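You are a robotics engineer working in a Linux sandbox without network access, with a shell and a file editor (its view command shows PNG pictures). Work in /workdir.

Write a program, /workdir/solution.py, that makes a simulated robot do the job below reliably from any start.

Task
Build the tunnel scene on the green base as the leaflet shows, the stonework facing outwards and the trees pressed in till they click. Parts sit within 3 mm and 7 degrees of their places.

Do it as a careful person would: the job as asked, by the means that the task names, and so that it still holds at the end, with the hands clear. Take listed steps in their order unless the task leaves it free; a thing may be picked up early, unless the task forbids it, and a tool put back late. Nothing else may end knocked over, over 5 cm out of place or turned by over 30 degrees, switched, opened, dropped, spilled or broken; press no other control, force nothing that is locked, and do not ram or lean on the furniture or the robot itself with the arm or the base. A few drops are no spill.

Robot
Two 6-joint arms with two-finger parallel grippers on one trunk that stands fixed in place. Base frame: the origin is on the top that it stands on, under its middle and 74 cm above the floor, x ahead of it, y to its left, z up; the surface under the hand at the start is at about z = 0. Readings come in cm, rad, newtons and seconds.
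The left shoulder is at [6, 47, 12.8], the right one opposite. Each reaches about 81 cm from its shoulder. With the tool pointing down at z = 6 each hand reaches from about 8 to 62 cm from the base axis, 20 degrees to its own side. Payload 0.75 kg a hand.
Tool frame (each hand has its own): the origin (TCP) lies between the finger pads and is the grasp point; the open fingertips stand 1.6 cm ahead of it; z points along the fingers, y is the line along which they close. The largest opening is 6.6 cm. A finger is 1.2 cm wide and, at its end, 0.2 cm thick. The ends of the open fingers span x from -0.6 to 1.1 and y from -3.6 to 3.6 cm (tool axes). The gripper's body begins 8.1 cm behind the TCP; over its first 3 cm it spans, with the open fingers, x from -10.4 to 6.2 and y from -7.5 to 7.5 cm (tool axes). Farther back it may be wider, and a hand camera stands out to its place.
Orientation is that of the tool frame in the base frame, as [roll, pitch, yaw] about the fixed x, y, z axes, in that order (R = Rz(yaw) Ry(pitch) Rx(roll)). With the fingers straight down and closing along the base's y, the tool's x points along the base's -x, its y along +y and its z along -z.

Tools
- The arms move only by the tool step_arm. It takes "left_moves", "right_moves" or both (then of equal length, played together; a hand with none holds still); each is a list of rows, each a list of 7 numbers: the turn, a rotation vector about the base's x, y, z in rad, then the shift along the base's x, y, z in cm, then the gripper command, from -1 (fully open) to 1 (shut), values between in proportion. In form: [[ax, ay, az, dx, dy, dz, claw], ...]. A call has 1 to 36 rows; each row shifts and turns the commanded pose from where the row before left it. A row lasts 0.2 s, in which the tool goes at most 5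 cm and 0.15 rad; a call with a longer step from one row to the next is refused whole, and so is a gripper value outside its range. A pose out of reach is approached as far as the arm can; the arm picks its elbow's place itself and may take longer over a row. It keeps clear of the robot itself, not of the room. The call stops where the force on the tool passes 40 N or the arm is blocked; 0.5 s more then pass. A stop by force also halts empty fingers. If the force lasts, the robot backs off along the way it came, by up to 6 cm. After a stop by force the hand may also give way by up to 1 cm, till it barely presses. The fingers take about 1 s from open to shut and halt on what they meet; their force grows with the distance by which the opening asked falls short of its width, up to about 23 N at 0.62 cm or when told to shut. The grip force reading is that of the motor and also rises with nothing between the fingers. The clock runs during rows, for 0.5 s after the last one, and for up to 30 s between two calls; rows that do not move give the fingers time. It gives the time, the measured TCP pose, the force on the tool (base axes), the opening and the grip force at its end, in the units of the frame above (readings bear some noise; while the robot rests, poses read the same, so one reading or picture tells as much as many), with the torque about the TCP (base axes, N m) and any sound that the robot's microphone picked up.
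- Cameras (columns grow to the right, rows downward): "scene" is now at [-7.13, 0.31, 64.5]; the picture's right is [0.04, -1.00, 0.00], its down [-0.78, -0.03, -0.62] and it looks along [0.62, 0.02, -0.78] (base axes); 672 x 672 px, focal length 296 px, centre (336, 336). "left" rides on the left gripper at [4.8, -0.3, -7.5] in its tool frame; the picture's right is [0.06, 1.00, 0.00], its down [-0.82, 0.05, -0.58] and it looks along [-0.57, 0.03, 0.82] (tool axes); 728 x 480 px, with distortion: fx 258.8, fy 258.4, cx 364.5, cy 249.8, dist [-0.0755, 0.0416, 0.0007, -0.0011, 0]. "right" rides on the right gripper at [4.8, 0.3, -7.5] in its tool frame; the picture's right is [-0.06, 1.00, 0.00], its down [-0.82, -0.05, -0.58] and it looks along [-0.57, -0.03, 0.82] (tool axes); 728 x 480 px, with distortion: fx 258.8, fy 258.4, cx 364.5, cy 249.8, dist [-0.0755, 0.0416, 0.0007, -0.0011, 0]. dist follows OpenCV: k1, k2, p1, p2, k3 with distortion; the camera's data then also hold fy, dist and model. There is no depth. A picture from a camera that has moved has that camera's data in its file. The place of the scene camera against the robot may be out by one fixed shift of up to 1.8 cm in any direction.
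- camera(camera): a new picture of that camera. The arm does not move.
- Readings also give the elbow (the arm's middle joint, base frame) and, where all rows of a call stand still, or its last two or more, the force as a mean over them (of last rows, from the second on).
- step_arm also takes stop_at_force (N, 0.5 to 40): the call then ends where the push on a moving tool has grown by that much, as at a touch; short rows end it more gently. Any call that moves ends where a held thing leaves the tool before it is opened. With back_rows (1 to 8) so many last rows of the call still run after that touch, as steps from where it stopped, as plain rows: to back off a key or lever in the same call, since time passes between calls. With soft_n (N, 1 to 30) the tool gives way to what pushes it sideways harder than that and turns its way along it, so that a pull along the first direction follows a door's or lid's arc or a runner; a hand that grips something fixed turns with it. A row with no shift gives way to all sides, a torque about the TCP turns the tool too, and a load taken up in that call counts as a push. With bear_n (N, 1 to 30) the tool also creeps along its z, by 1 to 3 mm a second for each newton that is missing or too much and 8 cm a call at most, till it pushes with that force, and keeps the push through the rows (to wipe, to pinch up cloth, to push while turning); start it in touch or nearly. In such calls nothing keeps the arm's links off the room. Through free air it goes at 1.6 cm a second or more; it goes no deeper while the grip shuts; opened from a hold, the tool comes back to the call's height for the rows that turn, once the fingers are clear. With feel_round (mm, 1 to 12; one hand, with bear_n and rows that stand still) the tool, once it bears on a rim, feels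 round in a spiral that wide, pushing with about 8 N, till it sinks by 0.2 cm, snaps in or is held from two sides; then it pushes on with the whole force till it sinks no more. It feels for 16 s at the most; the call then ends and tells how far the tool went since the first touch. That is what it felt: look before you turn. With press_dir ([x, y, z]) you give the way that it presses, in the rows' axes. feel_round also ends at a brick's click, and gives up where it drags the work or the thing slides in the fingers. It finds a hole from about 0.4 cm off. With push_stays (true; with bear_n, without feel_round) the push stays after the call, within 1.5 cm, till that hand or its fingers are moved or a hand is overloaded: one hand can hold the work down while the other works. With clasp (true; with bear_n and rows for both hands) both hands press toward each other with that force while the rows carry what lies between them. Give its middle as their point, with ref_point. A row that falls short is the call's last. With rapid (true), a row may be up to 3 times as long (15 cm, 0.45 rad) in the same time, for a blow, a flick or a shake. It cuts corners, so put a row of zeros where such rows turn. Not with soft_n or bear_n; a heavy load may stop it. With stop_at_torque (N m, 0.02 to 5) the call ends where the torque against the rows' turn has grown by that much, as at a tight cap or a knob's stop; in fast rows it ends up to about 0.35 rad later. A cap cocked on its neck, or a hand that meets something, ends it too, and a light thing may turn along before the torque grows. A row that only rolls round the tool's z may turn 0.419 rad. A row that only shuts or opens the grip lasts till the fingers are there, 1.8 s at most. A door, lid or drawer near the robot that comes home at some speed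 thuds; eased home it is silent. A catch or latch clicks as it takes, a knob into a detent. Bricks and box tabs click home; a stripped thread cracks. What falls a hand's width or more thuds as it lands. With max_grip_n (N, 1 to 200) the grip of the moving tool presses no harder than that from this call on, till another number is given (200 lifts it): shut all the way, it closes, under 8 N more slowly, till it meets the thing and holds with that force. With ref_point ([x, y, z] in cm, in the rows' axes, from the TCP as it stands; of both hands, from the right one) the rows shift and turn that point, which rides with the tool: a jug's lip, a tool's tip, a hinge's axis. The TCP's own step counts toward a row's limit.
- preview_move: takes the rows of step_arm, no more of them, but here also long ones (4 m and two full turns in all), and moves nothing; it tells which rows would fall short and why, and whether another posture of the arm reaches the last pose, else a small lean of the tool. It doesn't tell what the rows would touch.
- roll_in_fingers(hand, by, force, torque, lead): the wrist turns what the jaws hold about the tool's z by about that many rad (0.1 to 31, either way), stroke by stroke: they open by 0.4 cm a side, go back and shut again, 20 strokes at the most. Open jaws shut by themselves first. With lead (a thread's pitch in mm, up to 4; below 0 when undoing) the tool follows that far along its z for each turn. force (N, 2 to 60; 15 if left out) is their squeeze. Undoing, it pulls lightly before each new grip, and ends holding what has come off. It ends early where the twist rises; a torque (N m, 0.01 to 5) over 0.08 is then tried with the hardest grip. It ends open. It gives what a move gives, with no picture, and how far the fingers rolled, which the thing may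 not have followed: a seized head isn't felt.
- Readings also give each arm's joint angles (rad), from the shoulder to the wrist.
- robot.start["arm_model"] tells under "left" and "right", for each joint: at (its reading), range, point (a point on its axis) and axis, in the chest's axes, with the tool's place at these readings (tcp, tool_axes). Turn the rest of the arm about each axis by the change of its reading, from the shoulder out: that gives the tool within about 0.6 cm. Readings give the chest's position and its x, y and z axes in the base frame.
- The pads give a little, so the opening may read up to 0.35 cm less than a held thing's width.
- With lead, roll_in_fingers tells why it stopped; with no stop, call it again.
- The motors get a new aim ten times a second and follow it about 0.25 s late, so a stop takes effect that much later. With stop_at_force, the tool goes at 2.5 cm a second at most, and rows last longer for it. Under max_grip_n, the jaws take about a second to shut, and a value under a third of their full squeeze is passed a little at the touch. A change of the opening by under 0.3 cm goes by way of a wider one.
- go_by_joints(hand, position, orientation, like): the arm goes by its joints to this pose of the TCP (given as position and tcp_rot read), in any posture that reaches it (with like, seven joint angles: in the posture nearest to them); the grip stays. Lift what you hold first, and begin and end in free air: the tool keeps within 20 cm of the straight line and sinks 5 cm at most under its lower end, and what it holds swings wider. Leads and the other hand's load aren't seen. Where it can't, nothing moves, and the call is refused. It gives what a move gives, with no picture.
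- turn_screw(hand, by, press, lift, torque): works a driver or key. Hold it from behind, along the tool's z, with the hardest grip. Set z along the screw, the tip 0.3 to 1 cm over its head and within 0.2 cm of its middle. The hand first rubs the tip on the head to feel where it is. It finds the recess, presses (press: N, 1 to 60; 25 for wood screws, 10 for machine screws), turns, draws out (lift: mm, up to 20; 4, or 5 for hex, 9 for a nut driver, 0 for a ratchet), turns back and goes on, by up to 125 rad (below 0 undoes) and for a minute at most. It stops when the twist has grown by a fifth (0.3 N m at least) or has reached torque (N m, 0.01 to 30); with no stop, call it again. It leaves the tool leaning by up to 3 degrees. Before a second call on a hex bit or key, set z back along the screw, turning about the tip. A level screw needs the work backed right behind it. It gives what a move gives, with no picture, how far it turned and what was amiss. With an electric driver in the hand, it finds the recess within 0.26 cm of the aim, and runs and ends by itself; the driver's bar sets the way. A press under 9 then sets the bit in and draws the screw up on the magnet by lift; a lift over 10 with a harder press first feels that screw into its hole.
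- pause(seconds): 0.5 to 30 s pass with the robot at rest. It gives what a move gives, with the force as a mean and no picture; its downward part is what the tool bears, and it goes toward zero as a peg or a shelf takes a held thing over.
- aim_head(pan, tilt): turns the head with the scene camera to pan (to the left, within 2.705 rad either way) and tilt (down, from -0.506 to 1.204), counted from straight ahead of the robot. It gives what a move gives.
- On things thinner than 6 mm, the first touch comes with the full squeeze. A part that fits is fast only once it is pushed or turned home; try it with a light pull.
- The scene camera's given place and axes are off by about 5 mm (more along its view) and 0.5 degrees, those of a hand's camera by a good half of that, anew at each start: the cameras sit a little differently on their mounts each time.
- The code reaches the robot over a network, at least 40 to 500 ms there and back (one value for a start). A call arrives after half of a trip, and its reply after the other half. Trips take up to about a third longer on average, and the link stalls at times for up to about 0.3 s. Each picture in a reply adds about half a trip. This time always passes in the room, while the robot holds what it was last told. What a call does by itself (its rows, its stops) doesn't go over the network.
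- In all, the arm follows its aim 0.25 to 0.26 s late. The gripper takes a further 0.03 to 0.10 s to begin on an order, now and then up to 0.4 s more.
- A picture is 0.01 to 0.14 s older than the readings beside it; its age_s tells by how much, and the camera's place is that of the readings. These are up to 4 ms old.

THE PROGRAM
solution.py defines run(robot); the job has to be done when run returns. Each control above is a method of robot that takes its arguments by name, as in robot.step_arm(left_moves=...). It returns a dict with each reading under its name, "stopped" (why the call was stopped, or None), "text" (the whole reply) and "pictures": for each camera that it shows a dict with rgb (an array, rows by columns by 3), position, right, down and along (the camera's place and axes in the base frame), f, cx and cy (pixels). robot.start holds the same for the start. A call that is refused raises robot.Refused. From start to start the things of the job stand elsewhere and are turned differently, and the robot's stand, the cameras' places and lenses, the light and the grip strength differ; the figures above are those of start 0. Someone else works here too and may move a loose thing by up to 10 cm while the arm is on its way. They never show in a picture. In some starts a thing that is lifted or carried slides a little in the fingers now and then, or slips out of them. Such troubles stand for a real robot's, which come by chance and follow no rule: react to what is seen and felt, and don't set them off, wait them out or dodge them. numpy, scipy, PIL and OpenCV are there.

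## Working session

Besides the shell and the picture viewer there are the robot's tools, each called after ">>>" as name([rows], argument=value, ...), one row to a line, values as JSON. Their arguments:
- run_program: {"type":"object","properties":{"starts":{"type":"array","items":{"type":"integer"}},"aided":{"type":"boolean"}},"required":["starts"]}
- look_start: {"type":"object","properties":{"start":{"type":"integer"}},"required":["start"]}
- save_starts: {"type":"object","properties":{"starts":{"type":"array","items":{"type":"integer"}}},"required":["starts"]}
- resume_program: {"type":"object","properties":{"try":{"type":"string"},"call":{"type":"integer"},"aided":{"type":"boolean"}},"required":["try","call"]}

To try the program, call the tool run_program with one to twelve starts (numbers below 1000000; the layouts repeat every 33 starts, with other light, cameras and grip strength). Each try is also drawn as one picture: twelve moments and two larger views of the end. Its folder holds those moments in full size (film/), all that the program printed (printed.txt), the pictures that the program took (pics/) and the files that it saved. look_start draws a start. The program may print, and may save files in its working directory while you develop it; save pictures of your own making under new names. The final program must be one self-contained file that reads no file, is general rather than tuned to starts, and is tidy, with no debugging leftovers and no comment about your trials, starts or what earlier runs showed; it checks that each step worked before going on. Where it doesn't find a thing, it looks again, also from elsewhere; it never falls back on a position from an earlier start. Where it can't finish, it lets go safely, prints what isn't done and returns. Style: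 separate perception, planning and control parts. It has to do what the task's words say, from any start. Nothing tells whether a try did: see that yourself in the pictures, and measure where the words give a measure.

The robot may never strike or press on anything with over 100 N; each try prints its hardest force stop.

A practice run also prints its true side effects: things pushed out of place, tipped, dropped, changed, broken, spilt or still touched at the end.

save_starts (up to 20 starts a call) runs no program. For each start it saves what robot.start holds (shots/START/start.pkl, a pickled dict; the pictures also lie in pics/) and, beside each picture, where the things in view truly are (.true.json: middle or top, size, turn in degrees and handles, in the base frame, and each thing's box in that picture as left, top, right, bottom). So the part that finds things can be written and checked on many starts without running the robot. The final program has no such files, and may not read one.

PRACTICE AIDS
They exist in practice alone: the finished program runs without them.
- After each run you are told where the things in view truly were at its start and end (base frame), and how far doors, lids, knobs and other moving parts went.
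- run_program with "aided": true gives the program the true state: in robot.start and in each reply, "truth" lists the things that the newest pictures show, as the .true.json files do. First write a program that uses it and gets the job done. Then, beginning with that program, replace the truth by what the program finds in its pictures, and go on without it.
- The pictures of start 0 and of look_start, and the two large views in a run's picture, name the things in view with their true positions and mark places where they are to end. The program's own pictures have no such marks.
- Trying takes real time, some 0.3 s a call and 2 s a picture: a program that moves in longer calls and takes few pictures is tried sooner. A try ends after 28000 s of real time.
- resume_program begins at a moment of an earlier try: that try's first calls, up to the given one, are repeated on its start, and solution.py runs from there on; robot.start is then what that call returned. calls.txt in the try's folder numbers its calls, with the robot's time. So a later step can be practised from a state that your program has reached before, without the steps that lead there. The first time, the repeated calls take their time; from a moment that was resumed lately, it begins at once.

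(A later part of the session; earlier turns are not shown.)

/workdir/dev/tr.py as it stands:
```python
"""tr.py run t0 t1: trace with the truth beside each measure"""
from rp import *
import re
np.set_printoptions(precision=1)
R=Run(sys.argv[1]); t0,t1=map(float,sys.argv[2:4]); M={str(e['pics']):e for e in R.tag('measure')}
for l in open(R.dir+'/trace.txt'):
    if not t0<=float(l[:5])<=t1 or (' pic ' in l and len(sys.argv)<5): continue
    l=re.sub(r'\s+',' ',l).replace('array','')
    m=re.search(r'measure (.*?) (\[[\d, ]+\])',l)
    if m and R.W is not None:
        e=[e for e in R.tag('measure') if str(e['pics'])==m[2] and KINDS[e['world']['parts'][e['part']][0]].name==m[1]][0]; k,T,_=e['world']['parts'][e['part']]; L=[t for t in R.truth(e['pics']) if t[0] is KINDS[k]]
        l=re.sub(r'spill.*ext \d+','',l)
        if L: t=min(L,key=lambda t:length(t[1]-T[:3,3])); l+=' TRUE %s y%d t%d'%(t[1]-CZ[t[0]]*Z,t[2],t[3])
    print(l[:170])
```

```bash
cd /workdir && cat src/f_planning.py
```

```text
# ======================================================================================
# Planning
# ======================================================================================

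LIFT = 2.2  # a part is drawn up by this much before it is carried
PARKING_COST = 6.0
CEILING = pose((0, 0, 7.2 - TABLE_TOP))  # the table raised to above anything that may stand on it
HOME = {hand: joint_angles(inverse(SHOULDER[hand]) @ pose((27, 41 * side, 26), np.diag([-1.0, 1, -1])))
        for hand, side in zip(HANDS, SIDES)}


def other(hand):
    return HANDS[1 - HANDS.index(hand)]


def gape(grip):
    """The opening with which the fingers come to a grip and leave it."""
    return min(grip.width + 1.5, WIDE_OPEN)


def fits(grip, opening):
    """Whether shut fingers with this opening hold a part by a grip."""
    return max(grip.width - 0.6, SHUT) < opening < grip.width + 0.35


@dataclass(eq=False)
class Station:
    """A pose at which a part is taken up or put down."""
    pose: np.ndarray
    way_in: np.ndarray  # offsets in the world through which it passes; at the last one it first touches
    cost: float = 0.0
    seat: np.ndarray = None  # set if it is a seat on the base
    goal: bool = False


@cache
def grasps_of(kind):
    """All ways to take a part: each of its grips from all directions in which the hand has room."""
    grasps = []
    for grip in kind.grips:
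        ahead = X if grip.axis @ Z else -Z
        level = np.column_stack([np.cross(grip.axis, ahead), grip.axis, ahead])
        turns = spin(grip.axis, np.arange(48) * 7.5 * DEG)[:, None] @ level @ spin(Z, [0, np.pi])
        poses = pose(grip.point, turns.reshape(-1, 3, 3)) @ pose((-PAD_X, 0, grip.beyond - FINGERTIP))
        hand, part = hand_solids(poses, grip.width + 0.6)[:2] + hand_solids(poses, gape(grip)), [(kind.shape, ORIGIN)]
        for T in poses[(clearance(hand[:4], part, 0.1, 0) > 0.03) & (clearance(hand[4:], part, 0.6, 0.5) > 0.5)]:
            local = apply(inverse(T), kind.shape.probes)
            deepest = local[abs(local[:, 0] - PAD_X) < 1.0, 2].min()
            grasps.append(Grasp(grip, T, FINGERTIP - deepest + 1.2))
    return grasps


def tool_attitudes(count):
    """Random attitudes in which the tool points more or less down."""
    headings, rolls = spin(Z, RANDOM.uniform(0, 2 * np.pi, (2, count)))
    return headings @ spin(Y, np.pi - RANDOM.uniform(0, 65 * DEG, count)) @ rolls


def posture_cost(q):
    """Grows as the arm nears its full stretch, where it moves coarsely."""
    cost = (0.72 / q[..., 2]) ** 4 + 0.08 * q[..., 5] ** 2 + 0.1 * q[..., 3] ** 2 + (0.35 / q[..., 4]) ** 4
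    return np.where(within_limits(q, margin=0.08), cost, np.inf)


def cheapest_chain(costs, stations):
    """The cheapest carries (from, option, to) that lead from the first station to a goal.

    costs[station, option] is the cost of having a hand and grasp at a station.
    """
    arriving = np.array([station.cost for station in stations])
    to_go, levels = np.array([0 if station.goal else np.inf for station in stations]), []
    for _ in range(3):
        onward = costs + (to_go + arriving)[:, None]
        total = costs + onward.min(0)
        to_go = total.min(1)
        levels.append((to_go[0], total.argmin(1), onward.argmin(0)))
    count = min(range(3), key=lambda level: levels[level][0])
    if np.isinf(levels[count][0]):
        return np.inf, []
    chain, here = [], 0
    for _, option, there in levels[count::-1]:
        chain.append((here, option[here], there[option[here]]))
        here = chain[-1][2]
    return levels[count][0], chain


class Planner:
    """Chooses grasps, places to put a part down for a new grasp, viewpoints and routes."""

    def __init__(self, world):
        self.world, self.calibration = world, world.calibration
        self.failures = []  # (hand, tool pose) at which taking up or putting down has gone wrong

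    # ---- grasps and stations

    def next_carry(self, kind, seat):
        """The next carry that serves to fill a seat, as (hold, station), or None.

        If a part is held already, the carry begins with that hold. Parts that are in the way are put aside first.
        """
        world, goal = self.world, replace(self._seat_station(kind, seat), cost=0, goal=True)
        on_seat = self._parts_near(kind, goal.pose, 0.05)
        if world.hold:
            usable = world.hold.part.kind is kind and not on_seat
            return usable and self._carry_to(goal, [world.hold.part]) or self.carry_aside(world.hold.part)
        parts = [part for part in on_seat or world.loose_parts(kind) if part.kind is kind]
        carry = len(on_seat) < 2 and parts and self._carry_to(goal, parts)
        places = [goal.pose] + [part.pose for part in parts] if parts else []
        neighbours = [part for T in places for part in self._parts_near(kind, T, 4) if part not in parts]
        for part in on_seat + neighbours:
            carry = carry or self.carry_aside(part)
        return carry or None

    def carry_aside(self, part):
        """A carry of a part to any safe place, or None."""
        goals = [replace(station, goal=True) for station in self._parking(part, leaving=True) if station.seat is None]
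        return self._best_carry(part, goals)[1]

    def _carry_to(self, goal, parts):
        plans = [self._best_carry(part, [goal]) for part in parts]
        if min(cost for cost, _ in plans) > PARKING_COST + 1:
            plans = [self._best_carry(part, [goal] + self._parking(part)) for part in parts]
        return min(plans, key=lambda plan: plan[0])[1]

    def _parts_near(self, kind, T, distance):
        """The loose parts that lie within some distance of a part at a given pose."""
        return [part for part in self.world.loose_parts() if part not in map(self.world.load, HANDS)
                and clearance([(kind.shape, T[None])], [(part.kind.shape, part.pose)], distance)[0] < distance]

    def way_up(self, part):
        """The offsets through which a part is lifted: straight out of any slot, then away from close neighbours."""
        ends = LIFT * Z + np.vstack([0 * X, 0.9 * spin(Z, np.arange(8) * np.pi / 4) @ X])
        room = clearance([(part.kind.shape, shifted(part.pose, ends))], self.world.things(but=part), 0.8)
        return np.array([TAB * Z, ends[room.argmax()]])

    def _seat_station(self, kind, seat, yaw=0.0):
        T = self.calibration.base() @ seat
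        return Station(T @ flat_pose(0, 0, 0, yaw), kind.way_in @ T[:3, :3].T, PARKING_COST, seat)

    def _parking(self, part, leaving=False):
        """Free places for a part in the rack, on the base and on flat ground, its own unless it is to leave that."""
        world, kind, held = self.world, part.kind, part if self.world.hold or not leaving else None
        stations = [Station(T, np.outer([2.6, TAB], Z), PARKING_COST + 1) for T in kind.perches if kind is not TRACK]
        alike = [plate for plate in PLATES if plate is kind or {plate, kind} == set(WALLS)]
        stations += [self._seat_station(plate, slot, yaw)
                     for plate in alike for slot in plate.seats for yaw in (0, np.pi)]
        stations = [station for station in stations
                    if clearance([(kind.shape, station.pose[None])], world.things(but=held), 0.1)[0] > 0.05]
        kept_free = [(due.shape, self.calibration.base() @ seat) for due, seat in world.open_steps()]
        return stations + self._flat_places(kind, world.solids(but=held) + kept_free)

    def _flat_places(self, kind, solids):
        """For each way in which a part can lie, the best level and roomy places between the two arms."""
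        cell, eye = 0.5, np.array([0, -10, 1000.0])
        points = grid(np.arange(-24, 24, cell), np.arange(-32, 11, cell), 0.0)
        reach, material = (a.reshape(points.shape[:2]) for a in cast(solids, eye, points.reshape(-1, 3) - eye))
        heights = np.float32((1 - reach) * eye[2])
        firm = np.where((material == MAT) | (material == GRASS) | (heights < TABLE_TOP + 0.05), heights, -9)
        far = np.max([length((points - self.calibration.footing(hand)[:3, 3])[..., :2]) for hand in HANDS], 0)
        crowding = np.minimum(cv2.dilate(heights, cv2.getStructuringElement(cv2.MORPH_ELLIPSE, (29, 29))) - heights, 8)

        def footprint(corners, margin):
            outline = cv2.convexHull(np.int32(np.round(corners[:, :2] / cell)) + 22)
            return widened(cv2.fillConvexPoly(np.zeros((45, 45), np.uint8), outline, 1), margin / cell).astype(np.uint8)

        stations = []
        for (rank, up), yaw in product(enumerate(kind.rests), np.arange(12) * 30 * DEG):
            lying = pose(rotation=turn(yaw * Z) @ swing(up, Z)) @ pose(-kind.shape.middle)
            corners = apply(lying, kind.shape.corners)
            low = corners[:, 2].min()
            uneven = (cv2.dilate(heights, footprint(corners, 1.0), borderValue=99)
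                      - cv2.erode(firm, footprint(corners[corners[:, 2] < low + 0.15], 0.5)))
            dislike = np.where(uneven < 0.05, far + crowding, np.inf)
            for _ in range(2):
                best = np.unravel_index(dislike.argmin(), dislike.shape)
                if np.isfinite(dislike[best]):
                    stations.append(Station(shifted(lying, points[best] + (heights[best] - low) * Z),
                                            np.outer([1.6, 0], Z), PARKING_COST + min(rank, 1)))
                dislike[length(points - points[best]) < 10] = np.inf
        return stations

    def _best_carry(self, part, stations):
        """The cost of the best chain of carries that takes a part to a goal among the stations, and its first carry.

        Reach is worked out for all grasps at all stations, room only for those that come into question.
        """
        hold, kind = self.world.hold, part.kind
        stations = [Station(part.pose, self.way_up(part)[::-1], np.inf), *stations]
        grasps = grasps_of(kind) * (not hold or len(stations) > 2) + ([hold.grasp] if hold else [])
        twins = pose(rotation=spin(Z, np.arange(kind.symmetry) * 2 * np.pi / kind.symmetry))
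        tools = twins[:, None] @ np.array([grasp.pose for grasp in grasps])
        costs = np.array([[self._reach_costs(hand, station, tools, grasps) for hand in HANDS]
                          for station in stations])
        checked = np.isinf(costs)
        if hold:
            costs[0], checked[0] = np.inf, True
            costs[0, HANDS.index(hold.hand), 0, -1] = 0
        while True:
            cost, chain = cheapest_chain(costs.min(2).reshape(len(stations), -1), stations)
            ends = [(a, b, *divmod(option, len(grasps)))
                    for here, option, there in chain for a, b in ((there, here), (here, there))]
            unchecked = [(a, b, h) for a, b, h, g in ends if not checked[a, h, costs[a, h, :, g].argmin(), g]]
            if not unchecked:
                break
            a, b, h = unchecked[-1]
            through = np.where(checked[a, h], np.inf, costs[a, h] + np.minimum(costs[b, h].min(0), 50))
            batch = np.argsort(through, axis=None)[:min(40, np.isfinite(through).sum())]
            k, g = np.unravel_index(batch, through.shape)
            costs[a, h, k, g] += self._room_costs(HANDS[h], part, stations[a], tools[k, g], [grasps[i] for i in g])
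            checked[a, h, k, g] = True
        if not chain:
            return cost, None
        here, option, there = chain[0]
        h, g = divmod(option, len(grasps))
        first, last = (costs[end, h, :, g].argmin() for end in (here, there))
        return cost, (Hold(HANDS[h], part, replace(grasps[g], pose=tools[first, g])),
                      replace(stations[there], pose=stations[there].pose @ twins[last - first]))

    def _reach_costs(self, hand, station, tools, grasps):
        """What it costs to bring the tool to each of the poses at a station, with the ways in and out."""
        tools = station.pose @ tools
        tilts = np.arccos(np.clip(-tools[..., 2, 2], -1, 1))
        chosen = np.nonzero(tilts < 66 * DEG)
        T, leads = tools[chosen], np.array([grasp.lead for grasp in grasps])[chosen[1]]
        ways = [T, T @ pose(-leads[:, None] * Z), shifted(T, station.way_in[0])]
        costs = np.full(tilts.shape, np.inf)
        failed = sum(np.exp(-(((T - there)[:, :3] * (1.3, 1.3, 1.3, 0.3)) ** 2).sum((1, 2)))
                     for used, there in self.failures if used == hand)
        costs[chosen] = (posture_cost(self.calibration.readings(hand, np.array(ways))).max(0)
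                         + np.where(failed < 3.5, 4 * np.maximum(failed - 1, 0) ** 2, np.inf))
        return costs + (tilts / (35 * DEG)) ** 2 + np.array([grasp.grip.cost for grasp in grasps]) / 2

    def _room_costs(self, hand, part, station, tools, grasps):
        """What the nearness of other things adds to the cost of tool poses at a station.

        The open hand comes and goes along its fingers, the shut one along the station's way in.
        """
        world, tools = self.world, station.pose @ tools
        leads, gapes, widths, reaches = np.array([(grasp.lead, gape(grasp.grip), grasp.grip.width, grasp.grip.beyond)
                                                  for grasp in grasps]).T[..., None]
        open_ways = [tools @ pose(-share * leads * Z) for share in (0, 0.5, 1)]
        shut_ways = [shifted(tools, offset) for offset in (0, *station.way_in)]
        q = self.calibration.readings(hand, np.concatenate(open_ways + shut_ways))
        body, things, fixtures = world.arm(hand, q)[2:4], world.things(but=part), world.fixtures()

        def fingers(ways, openings):
            return hand_solids(np.concatenate(ways), np.concatenate([openings] * len(ways)))[:2]

        def cost(room, least, enough):
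            room = np.minimum(room.reshape(-1, len(tools)).min(0), enough)
            return np.where(room > least, 4 * ((enough - room) / (enough - least)) ** 2, np.inf)

        rules = ((fingers(open_ways, gapes), things, 0.15, 0.9),
                 (fingers(shut_ways, widths - 0.9), things, -0.35, 0.6),
                 (fingers(shifted(np.array(open_ways), (0.68 + reaches / 2) * Z), gapes), world.ground(), 0.5, 0.9),
                 (fingers(open_ways + shut_ways, gapes), fixtures, 0.3, 1.5),
                 (body, fixtures, 1.4, 3), (body, things + world.ground(), 0.5, 2))
        return cost(room_to_foot(q, gapes.max()), 0, 1.2) + sum(
            cost(clearance(links, solids, enough, least), least, enough) for links, solids, least, enough in rules)

    def off_the_ground(self, tool, opening):
        """A tool pose, raised if the fingertips would touch the ground there."""
        tools = shifted(tool, np.outer(np.arange(0, 1, 0.01), Z))
        return tools[(clearance(hand_solids(tools, opening)[:2], self.world.ground(), 0.1) > 0.095).argmax()]

    def righting_push(self, part, upright):
        """A hand, and the poses in which its shut fingers come down beside a leaning portal and push it upright."""
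        outward = upright[:3, 1] * np.sign(part.pose[:3, 2] @ upright[:3, 1])
        spot = apply(upright, max((grip.point for grip in part.kind.grips), key=lambda point: point[2]))
        turns = tool_attitudes(1500)
        turns = turns[turns[..., 2] @ outward < -0.36]
        tip_radii = abs(outward @ turns) @ (0.5, 0.18, 0)
        ends = pose(spot + np.outer(tip_radii + 0.15, outward), turns) @ pose((-PAD_X, 0, -FINGERTIP))
        ways = np.array([shifted(ends, 2 * outward + 3 * Z), shifted(ends, 2 * outward), ends])
        q = np.array([self.calibration.readings(hand, ways) for hand in HANDS])
        costs, solids = posture_cost(q).max(1) + 6 * turns[:, 2, 2], self.world.solids(but=part)
        for h, k in zip(*np.unravel_index(np.argsort(costs, axis=None)[:np.isfinite(costs).sum()], costs.shape)):
            arm = self.world.arm(HANDS[h], q[h, :, k], 0)
            if clearance(arm[:2], solids, 0.5).min() > 0.4 and clearance(arm[2:4], solids, 1.5).min() > 1.4:
                return HANDS[h], ways[:, k]
        return None

    # ---- viewpoints

    def viewpoints(self, hand, target, distances, dislike, obstacles=()):
        """Roomy postures from which a hand's camera faces a point, best first, with the camera's places.

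        `dislike` gives a cost for each direction from the point to the camera.
        """
        count = 2500
        turns = tool_attitudes(count)
        toward = -(turns @ spin(Y, RANDOM.uniform(-52 * DEG, -14 * DEG, count)))[..., 2]
        spans = RANDOM.uniform(*distances, count)
        eyes = target + spans[:, None] * toward
        q = self.calibration.readings(hand, pose(eyes - turns @ CAMERA_MOUNT[hand][:3, 3], turns))
        costs = 0.3 * posture_cost(q) + 0.6 * abs(q - self.world.arms[hand].q).max(1) + spans / 6 + dislike(toward)
        best = np.argsort(costs)[:np.isfinite(costs).sum()]
        for first in range(0, len(best), 100):
            batch = best[first:first + 100]
            for k in batch[self.room(hand, q[batch], 2.5, 2.4, obstacles) > 2.4]:
                yield q[k], eyes[k]

    def watch_posts(self, hold, station):
        """Postures from which the free hand sees a held part going into a station, best first."""
        shape, hand = hold.part.kind.shape, hold.hand
        tool = station.pose @ hold.grasp.pose
        tools = [self.world.tool(hand), shifted(tool, station.way_in[-1]), tool @ pose(-hold.grasp.lead * Z)]
        arms = [self.world.arm(hand, self.calibration.readings(hand, T)) for T in tools]
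        low = shifted(station.pose, station.way_in[-1])
        points, solids = apply(low, shape.points[::3]), self.world.solids(but=hold.part) + arms[1]

        def dislike(toward):
            return 3 * (1 - abs(toward @ tool[:3, 1])) + 4 * (toward[..., 2] - 0.5) ** 2

        def worth(view):
            rays = points - view[1]
            reach, behind = cast(solids, view[1], rays)
            shown = np.minimum(reach, cast([(shape, low)], view[1], rays)[0]) > 0.99
            telling = np.mean(shown * np.where((behind == shape.material[::3]) | (behind == ROBOT), 0.3, 1))
            return np.log(telling + 1e-3) - 0.3 * dislike(unit(-rays.mean(0))) - np.log(length(rays.mean(0)))

        near, target = 9 + 1.3 * shape.radius, apply(low, shape.middle) + station.way_in[0] / 3
        views = self.viewpoints(other(hand), target, (near, near + 14), dislike,
                                [solid for arm in arms for solid in arm[3::-1]])
        return [q for q, _ in sorted(islice(views, 40), key=worth, reverse=True)]

    # ---- routes

    def room(self, hand, q, enough, hopeless=-np.inf, obstacles=()):
        """For each posture, how far an arm and its load keep from everything else, up to `enough`.

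        The robot guards itself by its readings, so the room that those leave counts as well.
        """
        world, hold = self.world, self.world.hold
        load, links = world.load(hand), world.arm(hand, q)[:4]
        if load:
            links.append((load.kind.shape, self.calibration.tool(hand, q) @ inverse(hold.grasp.pose)))
        solids = [*obstacles, *world.arm(other(hand)), *world.solids(but=load)] + [(TABLE, CEILING)] * world.uncharted
        opening, mate = world.arms[hand].opening, world.arms[other(hand)]
        as_read = arm_solids(SHOULDER[hand], q, opening)[:4], arm_solids(SHOULDER[other(hand)], mate.q, mate.opening)
        return np.min([clearance(links[::-1], solids, enough, hopeless), clearance(*as_read, enough, hopeless),
                       2 * room_to_foot(q, opening)], 0)

    def route(self, hand, goal, tries):
        """The roomiest of some paths that lead an arm to a goal, and whether it has room enough."""
        best, least_lack = None, np.inf
        for path in islice(self._paths(hand, np.array([self.world.arms[hand].q, goal])), tries):
            if within_limits(path[2:], margin=-0.04).all():
                room = self.room(hand, path, 2.2)
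                gone = np.cumsum([0, *length(np.diff(tool_pose(path)[:, :3, 3], axis=0))])
                needed = np.minimum(np.minimum(room[0] + 0.2 * np.maximum(gone - 3, 0),
                                               room[-1] + 0.2 * np.maximum(gone[-1] - gone - 3, 0)), 2.2)
                if (room > needed - 0.15).all():
                    return path, True
                lack = ((needed - room) / np.maximum(0.6 * needed, 0.15)).max()
                if lack < least_lack - 0.05:
                    best, least_lack = path, lack
        return best, least_lack < 1

    def _paths(self, hand, ends):
        """Paths between two postures that go up, across and down: plain ones first, then ones with random detours."""
        tools = self.calibration.tool(hand, ends)
        heights, plain = tools[:, 2, 3], ((0, 0), (3, 0), (6, 0), (10, 0), (15, 0), (6, 1), (15, 1))
        for k, (rise, by_home) in enumerate(cycle(plain)):
            detours = RANDOM.normal(size=(3, 6)) * RANDOM.choice((0, 0.3), (3, 1)) * (k >= len(plain))
            climbs = np.maximum(min(heights.min() + rise + 0.4 * np.ptp(heights), 28) - heights, 0)
            legs = []
            for T, q, climb_by, slant in zip(tools, ends, climbs, detours):
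                offsets = np.outer(np.linspace(0, climb_by, 6)[1:], (*slant[:2], 1))
                leg = self.calibration.readings(hand, shifted(T, offsets), min(q[2], 0.55))
                legs.append([q, *takewhile(lambda posture: within_limits(posture, margin=-0.02), leg)])
            middle = HOME[hand] if by_home else (legs[0][-1] + legs[1][-1]) / 2
            yield densified(np.array([*legs[0], middle + detours[2], *legs[1][::-1]]), 0.05)


def densified(path, step):
    """A path of postures with more put in between, so that no joint turns by more than `step` at once."""
    return np.vstack([np.linspace(a, b, int(abs(b - a).max() / step) + 1, endpoint=False)
                      for a, b in zip(path, path[1:])] + [path[-1:]])
```

```bash
cd /workdir && cat src/h_job.py
```

```text
# ======================================================================================
# Control: the job
# ======================================================================================

class Scout:
    """Takes the pictures that keep the belief about the world true."""

    SWEEP = [(0, 8, 0), (0, -12, 0)] + [
        (x * side, y, -2) for x, y in ((22, 8), (20, -14), (42, 10), (18, -32), (45, -10)) for side in SIDES]

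    def __init__(self, link, pilot):
        self.link, self.pilot, self.planner, self.world = link, pilot, pilot.planner, pilot.world
        self.eyes, self.calibrated, self.sought = Eyes(self.world), False, set()

    def look(self, camera):
        return self.eyes.place(self.link.picture(camera))

    def look_around(self, hand, place, count, distances=(16, 26), side=np.zeros(3)):
        """Pictures of a place from so many different directions, by choice on a given side of it."""
        pictures = []

        def dislike(toward):
            seen = sum(np.maximum(toward @ unit(picture.eye - place), 0) ** 4 for picture in pictures)
            return 8 * (toward[..., 2] - 0.72) ** 2 + 4 * seen - 5 * toward @ side

        for _ in range(count):
            if self.pilot.travel(hand, (q for q, _ in self.planner.viewpoints(hand, place, distances, dislike))):
                pictures.append(self.look(hand))
        return pictures

    def visit(self, place, count, distances=(16, 26), side=np.zeros(3)):
        """Pictures of a place by the nearer hand, or by the other if that one finds no way."""
        for hand in sorted(HANDS, key=lambda hand: length(place - self.world.calibration.footing(hand)[:3, 3])):
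            self.pilot.go_home(other(hand))
            if pictures := self.look_around(hand, place, count, distances, side):
                return pictures
        return []

    def calibrate(self):
        self.world.leaflet = spot_leaflet(self.look("scene"))
        for hand, side in zip(HANDS, SIDES):
            self.look_around(hand, -4 * side * X, 2, (22, 28))
            self.look_around(hand, -4 * side * X, 3, (16, 24))
            self.pilot.go_home(hand)
        self.calibrated = True

    def take_stock(self, needed):
        """Checks that the loose parts are still there, and looks for missing ones.

        The whole table is searched if the needed kind is missing, or anything that hasn't been sought before.
        """
        world = self.world
        for hand in HANDS:
            self.pilot.go_home(hand)
        overview = self.look("scene")
        for part in world.loose_parts():
            if self.eyes.has_vanished(part, overview):
                world.lose(part)
        world.uncharted = True
        try:
            self._follow_up(overview, overview)
            for place in np.array(world.leads + self.SWEEP, float):
                if needed in world.missing() or set(world.missing()) - self.sought:
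                    for picture in self.visit(place, 1, (26, 34)):
                        self._follow_up(picture, overview)
            world.leads, self.sought = [], set(world.missing())
        finally:
            world.uncharted = False

    def inspect(self):
        """Measures the seated parts from both ends of the tunnel, and those that seem amiss from closer by."""
        world, base = self.world, self.world.calibration.base()
        pictures = []
        for hand, side in zip(HANDS, SIDES):
            mouth, corner = apply(base, (-4 * side, 0, 2)), base[:3, :3] @ (-0.7 * side, -0.7, 0)
            pictures += self.look_around(hand, mouth, 1, (18, 24), corner)
        sightings = {part: self.eyes.measure(part, pictures) for part in world.parts if part.seat is not None}
        for part, sighting in sightings.items():
            if sighting and not (sighting.present and sits_at(part.kind, sighting.pose, world.pose_of(part))):
                world.unseat(part)
                self.examine(part)

    def examine(self, part):
        """Measures a loose part on the base anew, from the side that faces away from the hill."""
        place = apply(part.pose, part.kind.shape.middle)
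        side = unit((place - self.world.calibration.base()[:3, 3]) * (3, 1, 0))
        sighting = self.eyes.measure(part, self.visit(place, 2, (14, 24), side))
        if sighting and sighting.present:
            part.pose = sighting.pose
        elif sighting:
            self.world.lose(part)

    def _follow_up(self, picture, overview):
        """Looks closely at each place at which a picture hints at a missing part."""
        world, visited = self.world, []
        while world.missing() and len(visited) < 8 + len(world.parts):
            spots = [spot for spot in strange_spots(picture, world.solids(), world.missing())
                     if all(length(spot - seen) > 3 for seen in visited)]
            if not spots:
                break
            visited.append(spots[0])
            close_ups = self.visit(spots[0], 2)
            self.eyes.discover(close_ups + [overview], spots[0])
            self.eyes.discover(close_ups, spots[0])  # a part may have been moved since the overview was taken


class Builder:
    """Carries one part from where it is to a station."""

    def __init__(self, link, scout):
        self.link, self.scout, self.pilot, self.planner = link, scout, scout.pilot, scout.planner
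        self.world, self.eyes, self.arms = scout.world, scout.eyes, link.arms
        self.station = self.planned_base = None

    def pick_up(self, hold):
        hand, part, grasp, arm = hold.hand, hold.part, hold.grasp, self.arms[hold.hand]
        back, pad = pose(-grasp.lead * Z), (PAD_X, 0, FINGERTIP)
        self.pilot.go_home(other(hand))
        arm.set_grip(gape(grasp.grip))
        self.pilot.travel_to(hand, part.pose @ grasp.pose @ back)
        planned = part.pose
        self._measure_at_rest(part, [hand])
        if displacement(part.kind, part.pose, planned) > 0.6:
            raise Setback(f"the {part.kind.name} has shifted")
        goal = self.planner.off_the_ground(part.pose @ grasp.pose, gape(grasp.grip))
        self.pilot.trim(hand, goal @ back @ pose(0.6 * Z), pad, height_slack=0.3)
        with self.pilot.way_back(hand):
            self.pilot.glide(hand, goal, touching=True)
            self.pilot.trim(hand, goal, pad)
        with suppress(Setback):
            arm.set_grip(0)
        if not fits(grasp.grip, arm.opening):
            self.let_go(hold)
            self.world.lose(part)
            raise Setback(f"the fingers didn't close on the {part.kind.name} as they should")
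        miss = gap(inverse(part.pose @ grasp.pose) @ self.world.tool(hand), ORIGIN)
        hold.grasp = replace(grasp, pose=grasp.pose @ nudged(ORIGIN, miss * (1, 0, 1, 0, 1, 0)))
        self.world.hold = hold
        self.pilot.glide(hand, *shifted(self.world.tool(hand), self.planner.way_up(part)), touching=True)

    def let_go(self, hold):
        """Eases the fingers open, so that the part settles between them, and draws them back."""
        arm = self.arms[hold.hand]
        self.pilot.relax(hold.hand)
        hold.part.pose, self.world.hold = self.world.pose_of(hold.part), None
        for opening in (arm.opening - 0.15, arm.opening + 0.2, arm.opening + 0.55, gape(hold.grasp.grip)):
            arm.set_grip(opening, rows=4)
        self.pilot.glide(hold.hand, self.world.tool(hold.hand) @ pose(-hold.grasp.lead * Z))

    def note_loss(self):
        """Counts the held part as missing if the fingers have shut past it."""
        hold = self.world.hold
        if hold and not fits(hold.grasp.grip, self.arms[hold.hand].opening):
            self.arms[hold.hand].set_grip(0)
            if self.arms[hold.hand].opening < SHUT:
                self.world.lose(hold.part)

    def check_hold(self):
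        """Measures how the part lies in the fingers; gives how far that is from the former belief."""
        hold = self.world.hold
        if self.arms[hold.hand].opening < SHUT:
            raise Setback(f"the {hold.part.kind.name} has left the fingers")
        believed, sighting = self.world.pose_of(hold.part), self.eyes.measure(hold.part, [*map(self.scout.look, HANDS)])
        if not (sighting and sighting.present):
            raise Setback(f"the {hold.part.kind.name} can't be made out in the hand")
        hold.grasp = replace(hold.grasp, pose=inverse(sighting.pose) @ self.world.tool(hold.hand))
        return displacement(hold.part.kind, sighting.pose, believed)

    def put_down(self, station):
        """Takes the held part to a station, lets go of it there and measures where it has come to rest."""
        hold, self.station, self.planned_base = self.world.hold, station, self.world.calibration.base()
        self.pilot.go_home(other(hold.hand))
        self.pilot.travel_to(hold.hand, self._tool_at(station.way_in[0]))
        self.pilot.travel(other(hold.hand), self.planner.watch_posts(hold, station))
        if self.check_hold() > 0.8:
            raise Setback(f"the {hold.part.kind.name} has slipped in the fingers")
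        if displacement(hold.part.kind, self._target(), station.pose) > 1:
            raise Setback("the base has been moved")
        with self.pilot.way_back(hold.hand, rise=TAB):
            self._insert(hold)
        self.let_go(hold)
        self.world.calibration.loosen_base(0.03)
        self._measure_at_rest(hold.part, HANDS)

    def abandon(self):
        """Lowers the held part by touch, at a free place if there is a way to one, and lets go."""
        hold, carry = self.world.hold, self.planner.carry_aside(self.world.hold.part)
        self.pilot.go_home(other(hold.hand))
        if carry:
            over = shifted(carry[1].pose, 3 * Z) @ hold.grasp.pose
            self.pilot.travel(hold.hand, [self.world.calibration.readings(hold.hand, over)])
        tool, corners = self.world.tool(hold.hand), apply(self.world.pose_of(hold.part), hold.part.kind.shape.corners)
        self.pilot.lower(hold.hand, tool, shifted(tool, (TABLE_TOP - corners[:, 2].min()) * Z))
        self.let_go(hold)
        self.world.lose(hold.part)

    def straighten(self, part, upright):
        """Pushes a leaning portal upright with the tips of the shut fingers."""
        push = self.planner.righting_push(part, upright)
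        if not push:
            raise Setback(f"there is no room to push the {part.kind.name} upright")
        hand, (above, beside, end) = push
        self.pilot.go_home(other(hand))
        self.arms[hand].set_grip(0)
        self.pilot.travel_to(hand, above)
        self.scout.look(hand)
        self.pilot.trim(hand, beside, (PAD_X, 0, FINGERTIP), height_slack=0.3)
        self.pilot.glide(hand, end, touching=True, pace=CREEP)
        part.pose = upright
        self.pilot.glide(hand, beside, above)
        self.pilot.go_home(hand)
        self.scout.examine(part)

    def _target(self):
        """The pose of the present station; one on the base goes along when that is pushed."""
        shift = ORIGIN if self.station.seat is None else self.world.calibration.base() @ inverse(self.planned_base)
        return shift @ self.station.pose

    def _tool_at(self, offset):
        return shifted(self._target(), offset) @ self.world.hold.grasp.pose

    def _foot(self):
        """The held part's origin in the tool frame."""
        return inverse(self.world.hold.grasp.pose)[:3, 3]

    def _insert(self, hold):
        """Lines a part up over each narrow place of its way in, lowers it through and presses it home.

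        If the fingertips would meet the ground first, it is only lined up just above its place.
        """
        hand, kind, pilot, way_in = hold.hand, hold.part.kind, self.pilot, self.station.way_in
        pilot.trim(hand, self._tool_at(way_in[0]), self._foot(), height_slack=0.5)
        for above, gate in zip(way_in, way_in[1:]):
            arc, joints = pilot.shoulder_arc(hand, self._foot())
            hover = gate - CHAMFER * Z + (pilot.HOVER + CHAMFER) * arc
            if pilot.lower(hand, self._tool_at(above), self._tool_at(hover)) > 0.35 or self.check_hold() > 0.4:
                raise Setback(f"the {kind.name} has met something on its way in")
            pilot.trim(hand, self._tool_at(hover), self._foot(), height_slack=0.2)
            depth = min(0.55, gate[2] - self._least_height())
            self.arms[hand].follow([self.arms[hand].q - (pilot.HOVER + depth) * joints], SLOW / 2, touching=True)
        if self._least_height() > 0.02:
            pilot.trim(hand, self._tool_at(self._least_height() * Z), self._foot(), height_slack=0.09)
        elif kind.clicks and self.station.seat is not None:
            self._press_till_click(hold)
        else:
            self._press_home(hold)

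    def _least_height(self):
        """How high above its station the held part is when the fingertips come close to the ground."""
        tool = self._tool_at(0)
        return gap(self.planner.off_the_ground(tool, gape(self.world.hold.grasp.grip)), tool)[2]

    def _sink(self, hand):
        """Presses the held part lightly into its station, wiggling it where it sticks in the funnel."""
        height, stuck, stalls = gap(self.world.tool(hand), self._tool_at(0))[2], False, 0
        while stalls < 3:
            self.pilot.press(hand, self._tool_at(0), self._foot(), 3.5, radius=0.25 * stuck)
            self.world.calibration.loosen_base(0.1 * stuck)
            before, height = height, gap(self.world.tool(hand), self._tool_at(0))[2]
            if height < 0.1 or not self.station.way_in[-1][2] or self.world.has_clicked(self.station.seat):
                return
            stuck = before - height < 0.12
            stalls += stuck

    def _press_home(self, hold):
        kind = hold.part.kind
        slack = 0.4 if self.station.seat is None else kind.depth / 2 + 0.03
        for _ in range(2):
            self._sink(hold.hand)
            self.check_hold()
            now, target = self.world.pose_of(hold.part), self._target()
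            rise = (apply(now, kind.shape.corners) - apply(target, kind.shape.corners))[:, 2].max()
            if rise < slack and displacement(kind, now, target) < 0.55:
                return
            if displacement(kind, now, target) > 0.9:
                break
        raise Setback(f"the {kind.name} hasn't gone in")

    def _press_till_click(self, hold):
        self._sink(hold.hand)
        for force in (7, 12, 18):
            if not self.world.has_clicked(self.station.seat) and self.check_hold() < 0.4:
                if displacement(hold.part.kind, self.world.pose_of(hold.part), self._target()) < 0.5:
                    self.pilot.press(hold.hand, self._tool_at(0), self._foot(), force)
                    self.pilot.relax(hold.hand)
        if not self.world.has_clicked(self.station.seat):
            raise Setback(f"the {hold.part.kind.name} hasn't clicked")

    def _measure_at_rest(self, part, cameras):
        sighting = self.eyes.measure(part, [*map(self.scout.look, cameras)])
        if not (sighting and sighting.present):
            self.world.lose(part)
            raise Setback(f"the {part.kind.name} is not where it should be")
        part.pose = sighting.pose


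def find_stand(link):
    """The rough pose of the robot in the world, or None if the base is nowhere to be seen."""
    for hand, arm in link.arms.items():
        with suppress(Setback):
            arm.follow([HOME[hand]], FAST)
    for pan, tilt in ((0, 1.0), (0.4, 0.9), (-0.4, 0.9)):
        link.robot.aim_head(pan=pan, tilt=tilt)
        base, likeness = spot_base(link.picture("scene"), flat_pose(34, 0, -TABLE_TOP, -90 * DEG), 22, 30 * DEG)
        if likeness > 0.35:
            return inverse(base)
    return None


class Job:
    """Works through the leaflet's steps. After each action or setback it decides afresh from what it knows."""

    ACTIONS_PER_STEP = 32
    SETBACKS_PER_HOLD = 5

    def __init__(self, link, stand):
        self.world = World(Calibration(stand), link.arms)
        self.planner = Planner(self.world)
        self.pilot = Pilot(self.world, self.planner)
        self.scout = Scout(link, self.pilot)
        self.builder = Builder(link, self.scout)
        self.inspection_due, self.setbacks = False, Counter()
        link.listener = self.world.note_sound

    def run(self):
        world, actions = self.world, Counter()
        while (world.open_steps() or self.inspection_due) and max(actions.values(), default=0) < self.ACTIONS_PER_STEP:
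            actions[len(world.open_steps())] += 1
            self._attempt(self._advance)
        for _ in range(3):
            self._attempt(self._withdraw)
        for kind, seat in world.open_steps():
            print(f"Not done: the {kind.name} at ({seat[0, 3]:.1f}, {seat[1, 3]:.1f}) cm from the middle of the base")

    def _attempt(self, action):
        try:
            action()
        except (Setback, ValueError) as setback:  # a fit to a poor picture may have no solution
            print("Setback:", setback)
            self.setbacks[self.world.hold] += 1
            self.world.calibration.loosen_base(0.1)

    def _advance(self):
        world = self.world
        self.builder.note_loss()
        kind, seat = (world.open_steps() or [(None, None)])[0]
        if not self.scout.calibrated:
            self.scout.calibrate()
        elif world.hold and self.setbacks[world.hold] >= self.SETBACKS_PER_HOLD:
            self.builder.abandon()
        elif world.hold:
            self._carry(kind, seat)
        elif self.inspection_due:
            self.scout.inspect()
            self._note_seated()
            self.inspection_due = False
        else:
            self._fill(kind, seat)

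    def _fill(self, kind, seat):
        upright = self.world.calibration.base() @ seat
        leaning = [part for part in self.world.loose_parts(kind) if leans_at(kind, part.pose, upright)]
        if leaning:
            self.builder.straighten(leaning[0], upright)
            self._note_seated()
        else:
            self.scout.take_stock(kind)
            if not self._note_seated():
                self._carry(kind, seat)

    def _carry(self, kind, seat):
        carry = self.planner.next_carry(kind, seat)
        if not carry:
            for part in self.world.loose_parts(kind) * (not self.world.hold):
                self.world.lose(part)
            self.planner.failures.clear()
            raise Setback(f"no way is found to bring a {kind.name} to its seat")
        hold, station = carry
        place = hold.part.pose
        try:
            if not self.world.hold:
                self.builder.pick_up(hold)
            place = station.pose
            self.builder.put_down(station)
        except Setback:
            self.planner.failures.append((hold.hand, place @ hold.grasp.pose))
            self.inspection_due |= place is station.pose and station.seat is not None
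            raise
        if station.seat is seat and not self._note_seated():
            self.scout.examine(hold.part)
            self._note_seated()

    def _note_seated(self):
        """Ticks off the next steps for which a part has been seen in the seat; tells whether there were any."""
        world, ticked = self.world, False
        for kind, seat in world.open_steps():
            place = world.calibration.base() @ seat
            parts = [part for part in world.loose_parts(kind) if sits_at(kind, part.pose, place)]
            if not parts or kind.clicks and not world.has_clicked(seat):
                break
            parts[0].seat, ticked = seat, True
            self.inspection_due |= all(due is not kind for due, _ in world.open_steps())
        return ticked

    def _withdraw(self):
        self.builder.note_loss()
        if self.world.hold:
            self.builder.abandon()
        for hand in HANDS:
            self.pilot.go_home(hand)


def run(robot):
    link = Link(robot)
    stand = find_stand(link)
    if stand is None:
        print("Not done: the base is nowhere to be seen, so nothing is built.")
    else:
        Job(link, stand).run()
```

```bash
cd /workdir && cat src/g_control.py
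```

```text
# ======================================================================================
# Control: moving the soft arms
# ======================================================================================

FAST, LADEN, SLOW, CREEP = 4.5, 3.0, 1.2, 0.15  # paces, in cm a row


class Setback(Exception):
    """A step has not gone as planned; the job looks again and plans anew."""


class Link:
    """The connection to the robot, with its newest readings. It passes the sounds of catches on to a listener."""

    def __init__(self, robot):
        self.robot, self.readings, self.listener = robot, robot.start, lambda hand, sound: None
        self.arms = {hand: Arm(self, hand) for hand in HANDS}

    def step(self, hand, rows):
        """Plays rows; tells whether all of them were in reach."""
        try:
            self.readings = self.robot.step_arm(**{hand + "_moves": rows})
        except self.robot.Refused as refusal:
            raise Setback(f"a move was refused: {refusal}") from refusal
        for sound in re.findall("snap|click|pop", str(self.readings.get("heard"))):
            self.listener(hand, sound)
        if self.readings["stopped"]:
            for arm in self.arms.values():
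                arm.guess_command(arm.q)
            raise Setback(self.readings["stopped"])
        return "out of reach" not in self.readings["text"]

    def picture(self, name):
        picture = Picture(name, self.robot.camera(camera=name)["pictures"][name])
        if name in HANDS:
            self.arms[name].note_camera_place(picture.reported)
        return picture


class Arm:
    """One arm. Its motors' aims are set so as to make up for gravity and for friction in the joints.

    Rows only shift the commanded pose, which can't be read, so the belief about it is corrected after free moves.
    """

    FRICTION = np.array([0.0050, 0.0105, 0.0080, 0.0030, 0.0035, 0.0050])
    SOFTNESS = np.array([0, 3.8, 4.5, 36, 22, 33]) * 1e-5  # rad for each N cm
    ROWS_PER_CALL = 36

    def __init__(self, link, hand):
        self.link, self.hand = link, hand
        self.claw, self.reading_errors = -1.0, []
        self.guess_command(self.q + self.sag(self.q))

    def guess_command(self, aims):
        """Sets the belief about the commanded pose from the motors' likely aims."""
        self.command, self.free_moves = tool_pose(aims), 0

    def _reading(self):
        position, angles = (self.link.readings[self.hand + key] for key in ("_position", "_tcp_rot"))
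        return pose(position, Rotation.from_euler("xyz", angles).as_matrix())

    def note_camera_place(self, reported):
        """The reading of the tool is off by a fixed shift from what the camera's reported place implies."""
        self.reading_errors.append(gap(self._reading(), reported @ inverse(CAMERA_MOUNT[self.hand]))[:3])

    @property
    def q(self):
        error = np.mean(self.reading_errors or [0], axis=0)
        return joint_angles(inverse(SHOULDER[self.hand]) @ shifted(self._reading(), -error))

    @property
    def opening(self):
        return self.link.readings[self.hand + "_opening"]

    @staticmethod
    def sag(q):
        """How far each motor has to aim past a joint angle to hold it against gravity."""
        upper, fore, tool = (T[..., :3, :] for T in link_poses(q))
        hand = tool[..., 2] - 0.1 * tool[..., 0]
        levers = [np.vecdot(v, np.cross(upper[..., 1], Z)) for v in (fore[..., 3] / FOREARM, fore[..., 2], hand)]
        twists = [np.vecdot(np.cross(Z, hand), axis) for axis in (fore[..., 2], fore[..., 1], tool[..., 2])]
        return -1e-3 * np.stack([0 * levers[0], 18.5 * levers[0] + 8.3 * levers[1] + 1.6 * levers[2],
                                 10.1 * levers[1] + 0.8 * levers[2],
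                                 10.9 * twists[0], 6.7 * twists[1], 9.8 * twists[2]], -1)

    def give(self, force):
        """How far the joints give way when the tool presses straight down with some force."""
        heights = tool_pose(self.q + 1e-5 * np.eye(7, 6, -1))[:, 2, 3]
        return force * self.SOFTNESS * (heights[1:] - heights[0]) * 1e5

    def _send(self, poses):
        """Leads the commanded pose through the given ones, a row each unless the step is too long for that."""
        aims = [self.command]
        for T in poses:
            aims.extend(between(aims[-1], T, int(stride(gap(T, aims[-1])) / 4.9) + 1))
        for first in range(0, len(aims) - 1, self.ROWS_PER_CALL):
            batch = np.array(aims[first:first + self.ROWS_PER_CALL + 1])
            steps = gap(batch[1:], batch[:-1]).tolist()
            in_reach = self.link.step(self.hand, [[*step[3:], *step[:3], self.claw] for step in steps])
            self.command, holding = batch[-1], self.q + self.sag(self.q)
            if not in_reach or stride(gap(self.command, tool_pose(holding))) > 4:
                self.guess_command(holding)
                raise Setback(f"the {self.hand} arm hasn't got to where it was sent")

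    def follow(self, path, pace, touching=False):
        """Goes through a list of joint readings and comes to rest with no joint about to slip."""
        path = densified(np.vstack([self.q, path]), 0.02)
        rows_gone = np.cumsum([0, *stride(gap(tool_pose(path[1:]), tool_pose(path[:-1]))) / pace + 1e-9])
        count = 1 if rows_gone[-1] < 0.4 else int(rows_gone[-1] + 2.5)
        speeds = np.minimum(1, np.minimum(0.5 * np.arange(1, count + 1), 0.35 * np.arange(count, 0, -1)))
        marks = np.cumsum(speeds) / speeds.sum() * rows_gone[-1]
        wanted = np.column_stack([np.interp(marks, rows_gone, joint) for joint in path.T])
        lean, aims = np.zeros(6), []
        for before, q in zip([path[0], *wanted], wanted):
            lean = np.clip(lean + (q - before) / 0.0006, -1, 1)
            aims.append(q + self.sag(q) + lean * self.FRICTION)
        rest = path[-1] + self.sag(path[-1])
        self._send(tool_pose(np.array(aims + [aims[-1]] * 2 + [rest])))
        moved = np.ptp(path, axis=0) > 0.02
        if moved.any() and not touching:
            self.free_moves += 1
            error = np.clip(self.q - path[-1], -0.03, 0.03) * moved
            self.command = tool_pose(rest + error / min(self.free_moves, 5))

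    def set_grip(self, opening, rows=2):
        self.claw = float(np.clip(1 - 2 * opening / WIDE_OPEN, -1, 1))
        self._send([self.command] * rows)


def stride(steps):
    """The size of steps in cm, with a turn counted like the shift that takes as long."""
    return np.maximum(length(steps[..., :3]), 33 * length(steps[..., 3:]))


class Pilot:
    """Moves the hands to poses in the world."""

    HOVER = 0.45  # the height over a narrow place at which a part is lined up
    LIGHT_PUSH = 0.7  # aiming so far past what stops the tool presses it with some 5 N

    def __init__(self, world, planner):
        self.world, self.planner, self.arms, self.calibration = world, planner, world.arms, world.calibration

    def travel(self, hand, postures, tries=7):
        """Goes to the first of the postures to which there is a way; tells whether there was one."""
        for q in islice(postures, 8):
            path, free = self.planner.route(hand, q, tries)
            if free:
                self.arms[hand].follow(path, LADEN if self.world.load(hand) else FAST)
                return True
        return False

    def travel_to(self, hand, T):
        if not self.travel(hand, [self.calibration.readings(hand, T)], tries=50):
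            raise Setback(f"there is no free way for the {hand} hand")

    def go_home(self, hand):
        """Takes an empty hand out of the way, slowly if room is tight, and opens it."""
        if abs(self.arms[hand].q - HOME[hand]).max() > 0.05:
            path, free = self.planner.route(hand, HOME[hand], tries=50)
            if path is None:
                raise Setback(f"there is no way back for the {hand} hand")
            self.arms[hand].follow(path, FAST if free else SLOW, touching=not free)
        if self.arms[hand].claw > -1:
            self.arms[hand].set_grip(WIDE_OPEN)

    def glide(self, hand, *goals, touching=False, pace=SLOW):
        """Takes the tool slowly along straight lines."""
        corners = [self.world.tool(hand), *goals]
        path = self.calibration.readings(hand, np.concatenate([between(A, B, 6) for A, B in zip(corners, goals)]), 0.45)
        if not within_limits(path, margin=-0.06).all() or abs(np.diff([self.arms[hand].q, *path], axis=0)).max() > 0.4:
            raise Setback(f"the {hand} arm is at the end of its reach")
        self.arms[hand].follow(path, pace, touching)

    @contextmanager
    def way_back(self, hand, rise=0.0):
        """On a setback, the tool rises by so much and slowly returns to where it is now."""
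        start = self.world.tool(hand)
        try:
            yield
        except Setback:
            self.glide(hand, shifted(self.world.tool(hand), rise * Z), start, touching=True)
            raise

    def trim(self, hand, goal, point, height_slack=0.15):
        """Brings a point of the tool frame closely to where it is at the goal pose.

        The three big joints move in jerks, so small misses are taken out by a slight lean of the wrist.
        """
        slack = np.array([0.025, 0.025, height_slack / 2, 0.012, 0.012, 0.004])
        if stride(gap(goal, self.world.tool(hand))) > 1.0:
            self.glide(hand, goal)
        for attempt in range(7):
            q = self.arms[hand].q
            poses = self.calibration.tool(hand, q + 1e-5 * np.eye(7, 6, -1)) @ pose(point)
            miss, J = gap(goal @ pose(point), poses[0]) / slack, (gap(poses[1:], poses[0]) / slack).T * 1e5
            if abs(miss).max() < 2.0 + 0.3 * attempt:
                return
            options = []
            for big in product((0, 1), repeat=3):
                step = np.linalg.lstsq(np.vstack([J * (*big, 1, 1, 1), 10 * np.eye(6)]), [*miss, *[0] * 6])[0]
                options.append((length(J @ step - miss) ** 2 + (1 + 0.5 * attempt) * sum(big), step))
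            step = min(options, key=lambda option: option[0])[1]
            self.arms[hand].follow([q + step / max(abs(step).max() / 0.08, 1)], SLOW, touching=True)
        if (abs(apply(goal, point) - apply(self.world.tool(hand), point)) > 0.3 + 2 * slack[:3]).any():
            raise Setback(f"the {hand} hand is held up")

    def lower(self, hand, start, end):
        """Lowers the tool along a line in short steps, so that it only presses lightly on what may stop it.

        Gives the height over the end that is left.
        """
        line, stalls = gap(start, end), 0
        height = gap(self.world.tool(hand), end)[2]
        while height > 0.15 and stalls < 2:
            step = min(height, self.LIGHT_PUSH)
            aside = line[:3] * (1, 1, 0) * np.clip((height - step) / line[2], 0, 1)
            self.glide(hand, shifted(end, aside + (height - step) * Z), touching=True)
            before, height = height, gap(self.world.tool(hand), end)[2]
            stalls += before - height < 0.3 * step
        return height

    def press(self, hand, goal, point, force, radius=0.0):
        """Presses down toward a goal with some newtons, while a point of the tool frame circles and twists over it."""
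        phases = np.linspace(0, 4 * np.pi, 25 if radius else 1)
        sizes = radius * np.minimum(1, np.minimum(phases, phases[::-1]) / 1.5)
        steps = (np.outer(sizes * np.cos(phases), (1, 0, 0, 0, 0, 0))
                 + np.outer(sizes * np.sin(phases), (0, 1, 0, 0, 0, 0.04)))
        steps[:, 2] = gap(self.world.tool(hand), goal)[2] - 0.15
        path = self.calibration.readings(hand, nudged(goal @ pose(point), steps) @ pose(-point))
        self.arms[hand].follow(path - self.arms[hand].give(force), 0.35, touching=True)

    def shoulder_arc(self, hand, point):
        """How a point of the tool frame shifts, and the joints turn, per cm that the shoulder alone lifts it."""
        joints = np.eye(6)[1]
        places = apply(self.calibration.tool(hand, self.arms[hand].q + np.outer([0, 1e-4], joints)), point)
        shift = (places[1] - places[0]) * 1e4
        return shift / shift[2], joints / shift[2]

    def relax(self, hand):
        self.arms[hand].follow([self.arms[hand].q], SLOW, touching=True)
```

```bash
cd /workdir/dev && ./py tr.py 026_238 1860 1975 | cut -c1-220 | head -90
```

```text
 1871 plan right-hand wall [-3.4 -7.58] None 
 1871 SETBACK no way is found to bring a right-hand wall to its seat 
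 1885 discover [-13.23 5.65 2.16] [271, 272, 270] 
 1885 discover [-13.23 5.65 2.16] [271, 272] 
 1896 discover [-0.08 7.68 1.75] [273, 274, 270] 
 1896 discover [-0.08 7.68 1.75] [273, 274] 
 1913 discover [7.9 9.7 1.01] [275, 276, 270] 
 1913 discover [7.9 9.7 1.01] [275, 276] 
 1922 discover [24.11 18.36 -2.17] [277, 278, 270] 
 1922 discover [24.11 18.36 -2.17] [277, 278] 
 1939 discover [-27.07 27.72 -2.32] [279, 280, 270] 
 1939 discover [-27.07 27.72 -2.32] [279, 280] 
 1946 !! None stopped in row 10 (left hand): the arm was blocked (hand on something outside); the commanded pose is now the measured one 
 1949 SETBACK stopped in row 10 (left hand): the arm was blocked (hand on something outside); the commanded pose is now the measured one 
 1953 VANISHED slope [27.03 6.11 -1.41] 
 1953 LOSE slope 
 1964 discover [19.93 5.32 1.14] [283, 284, 282] 
 1964 discover [19.93 5.32 1.14] [283, 284] 
```

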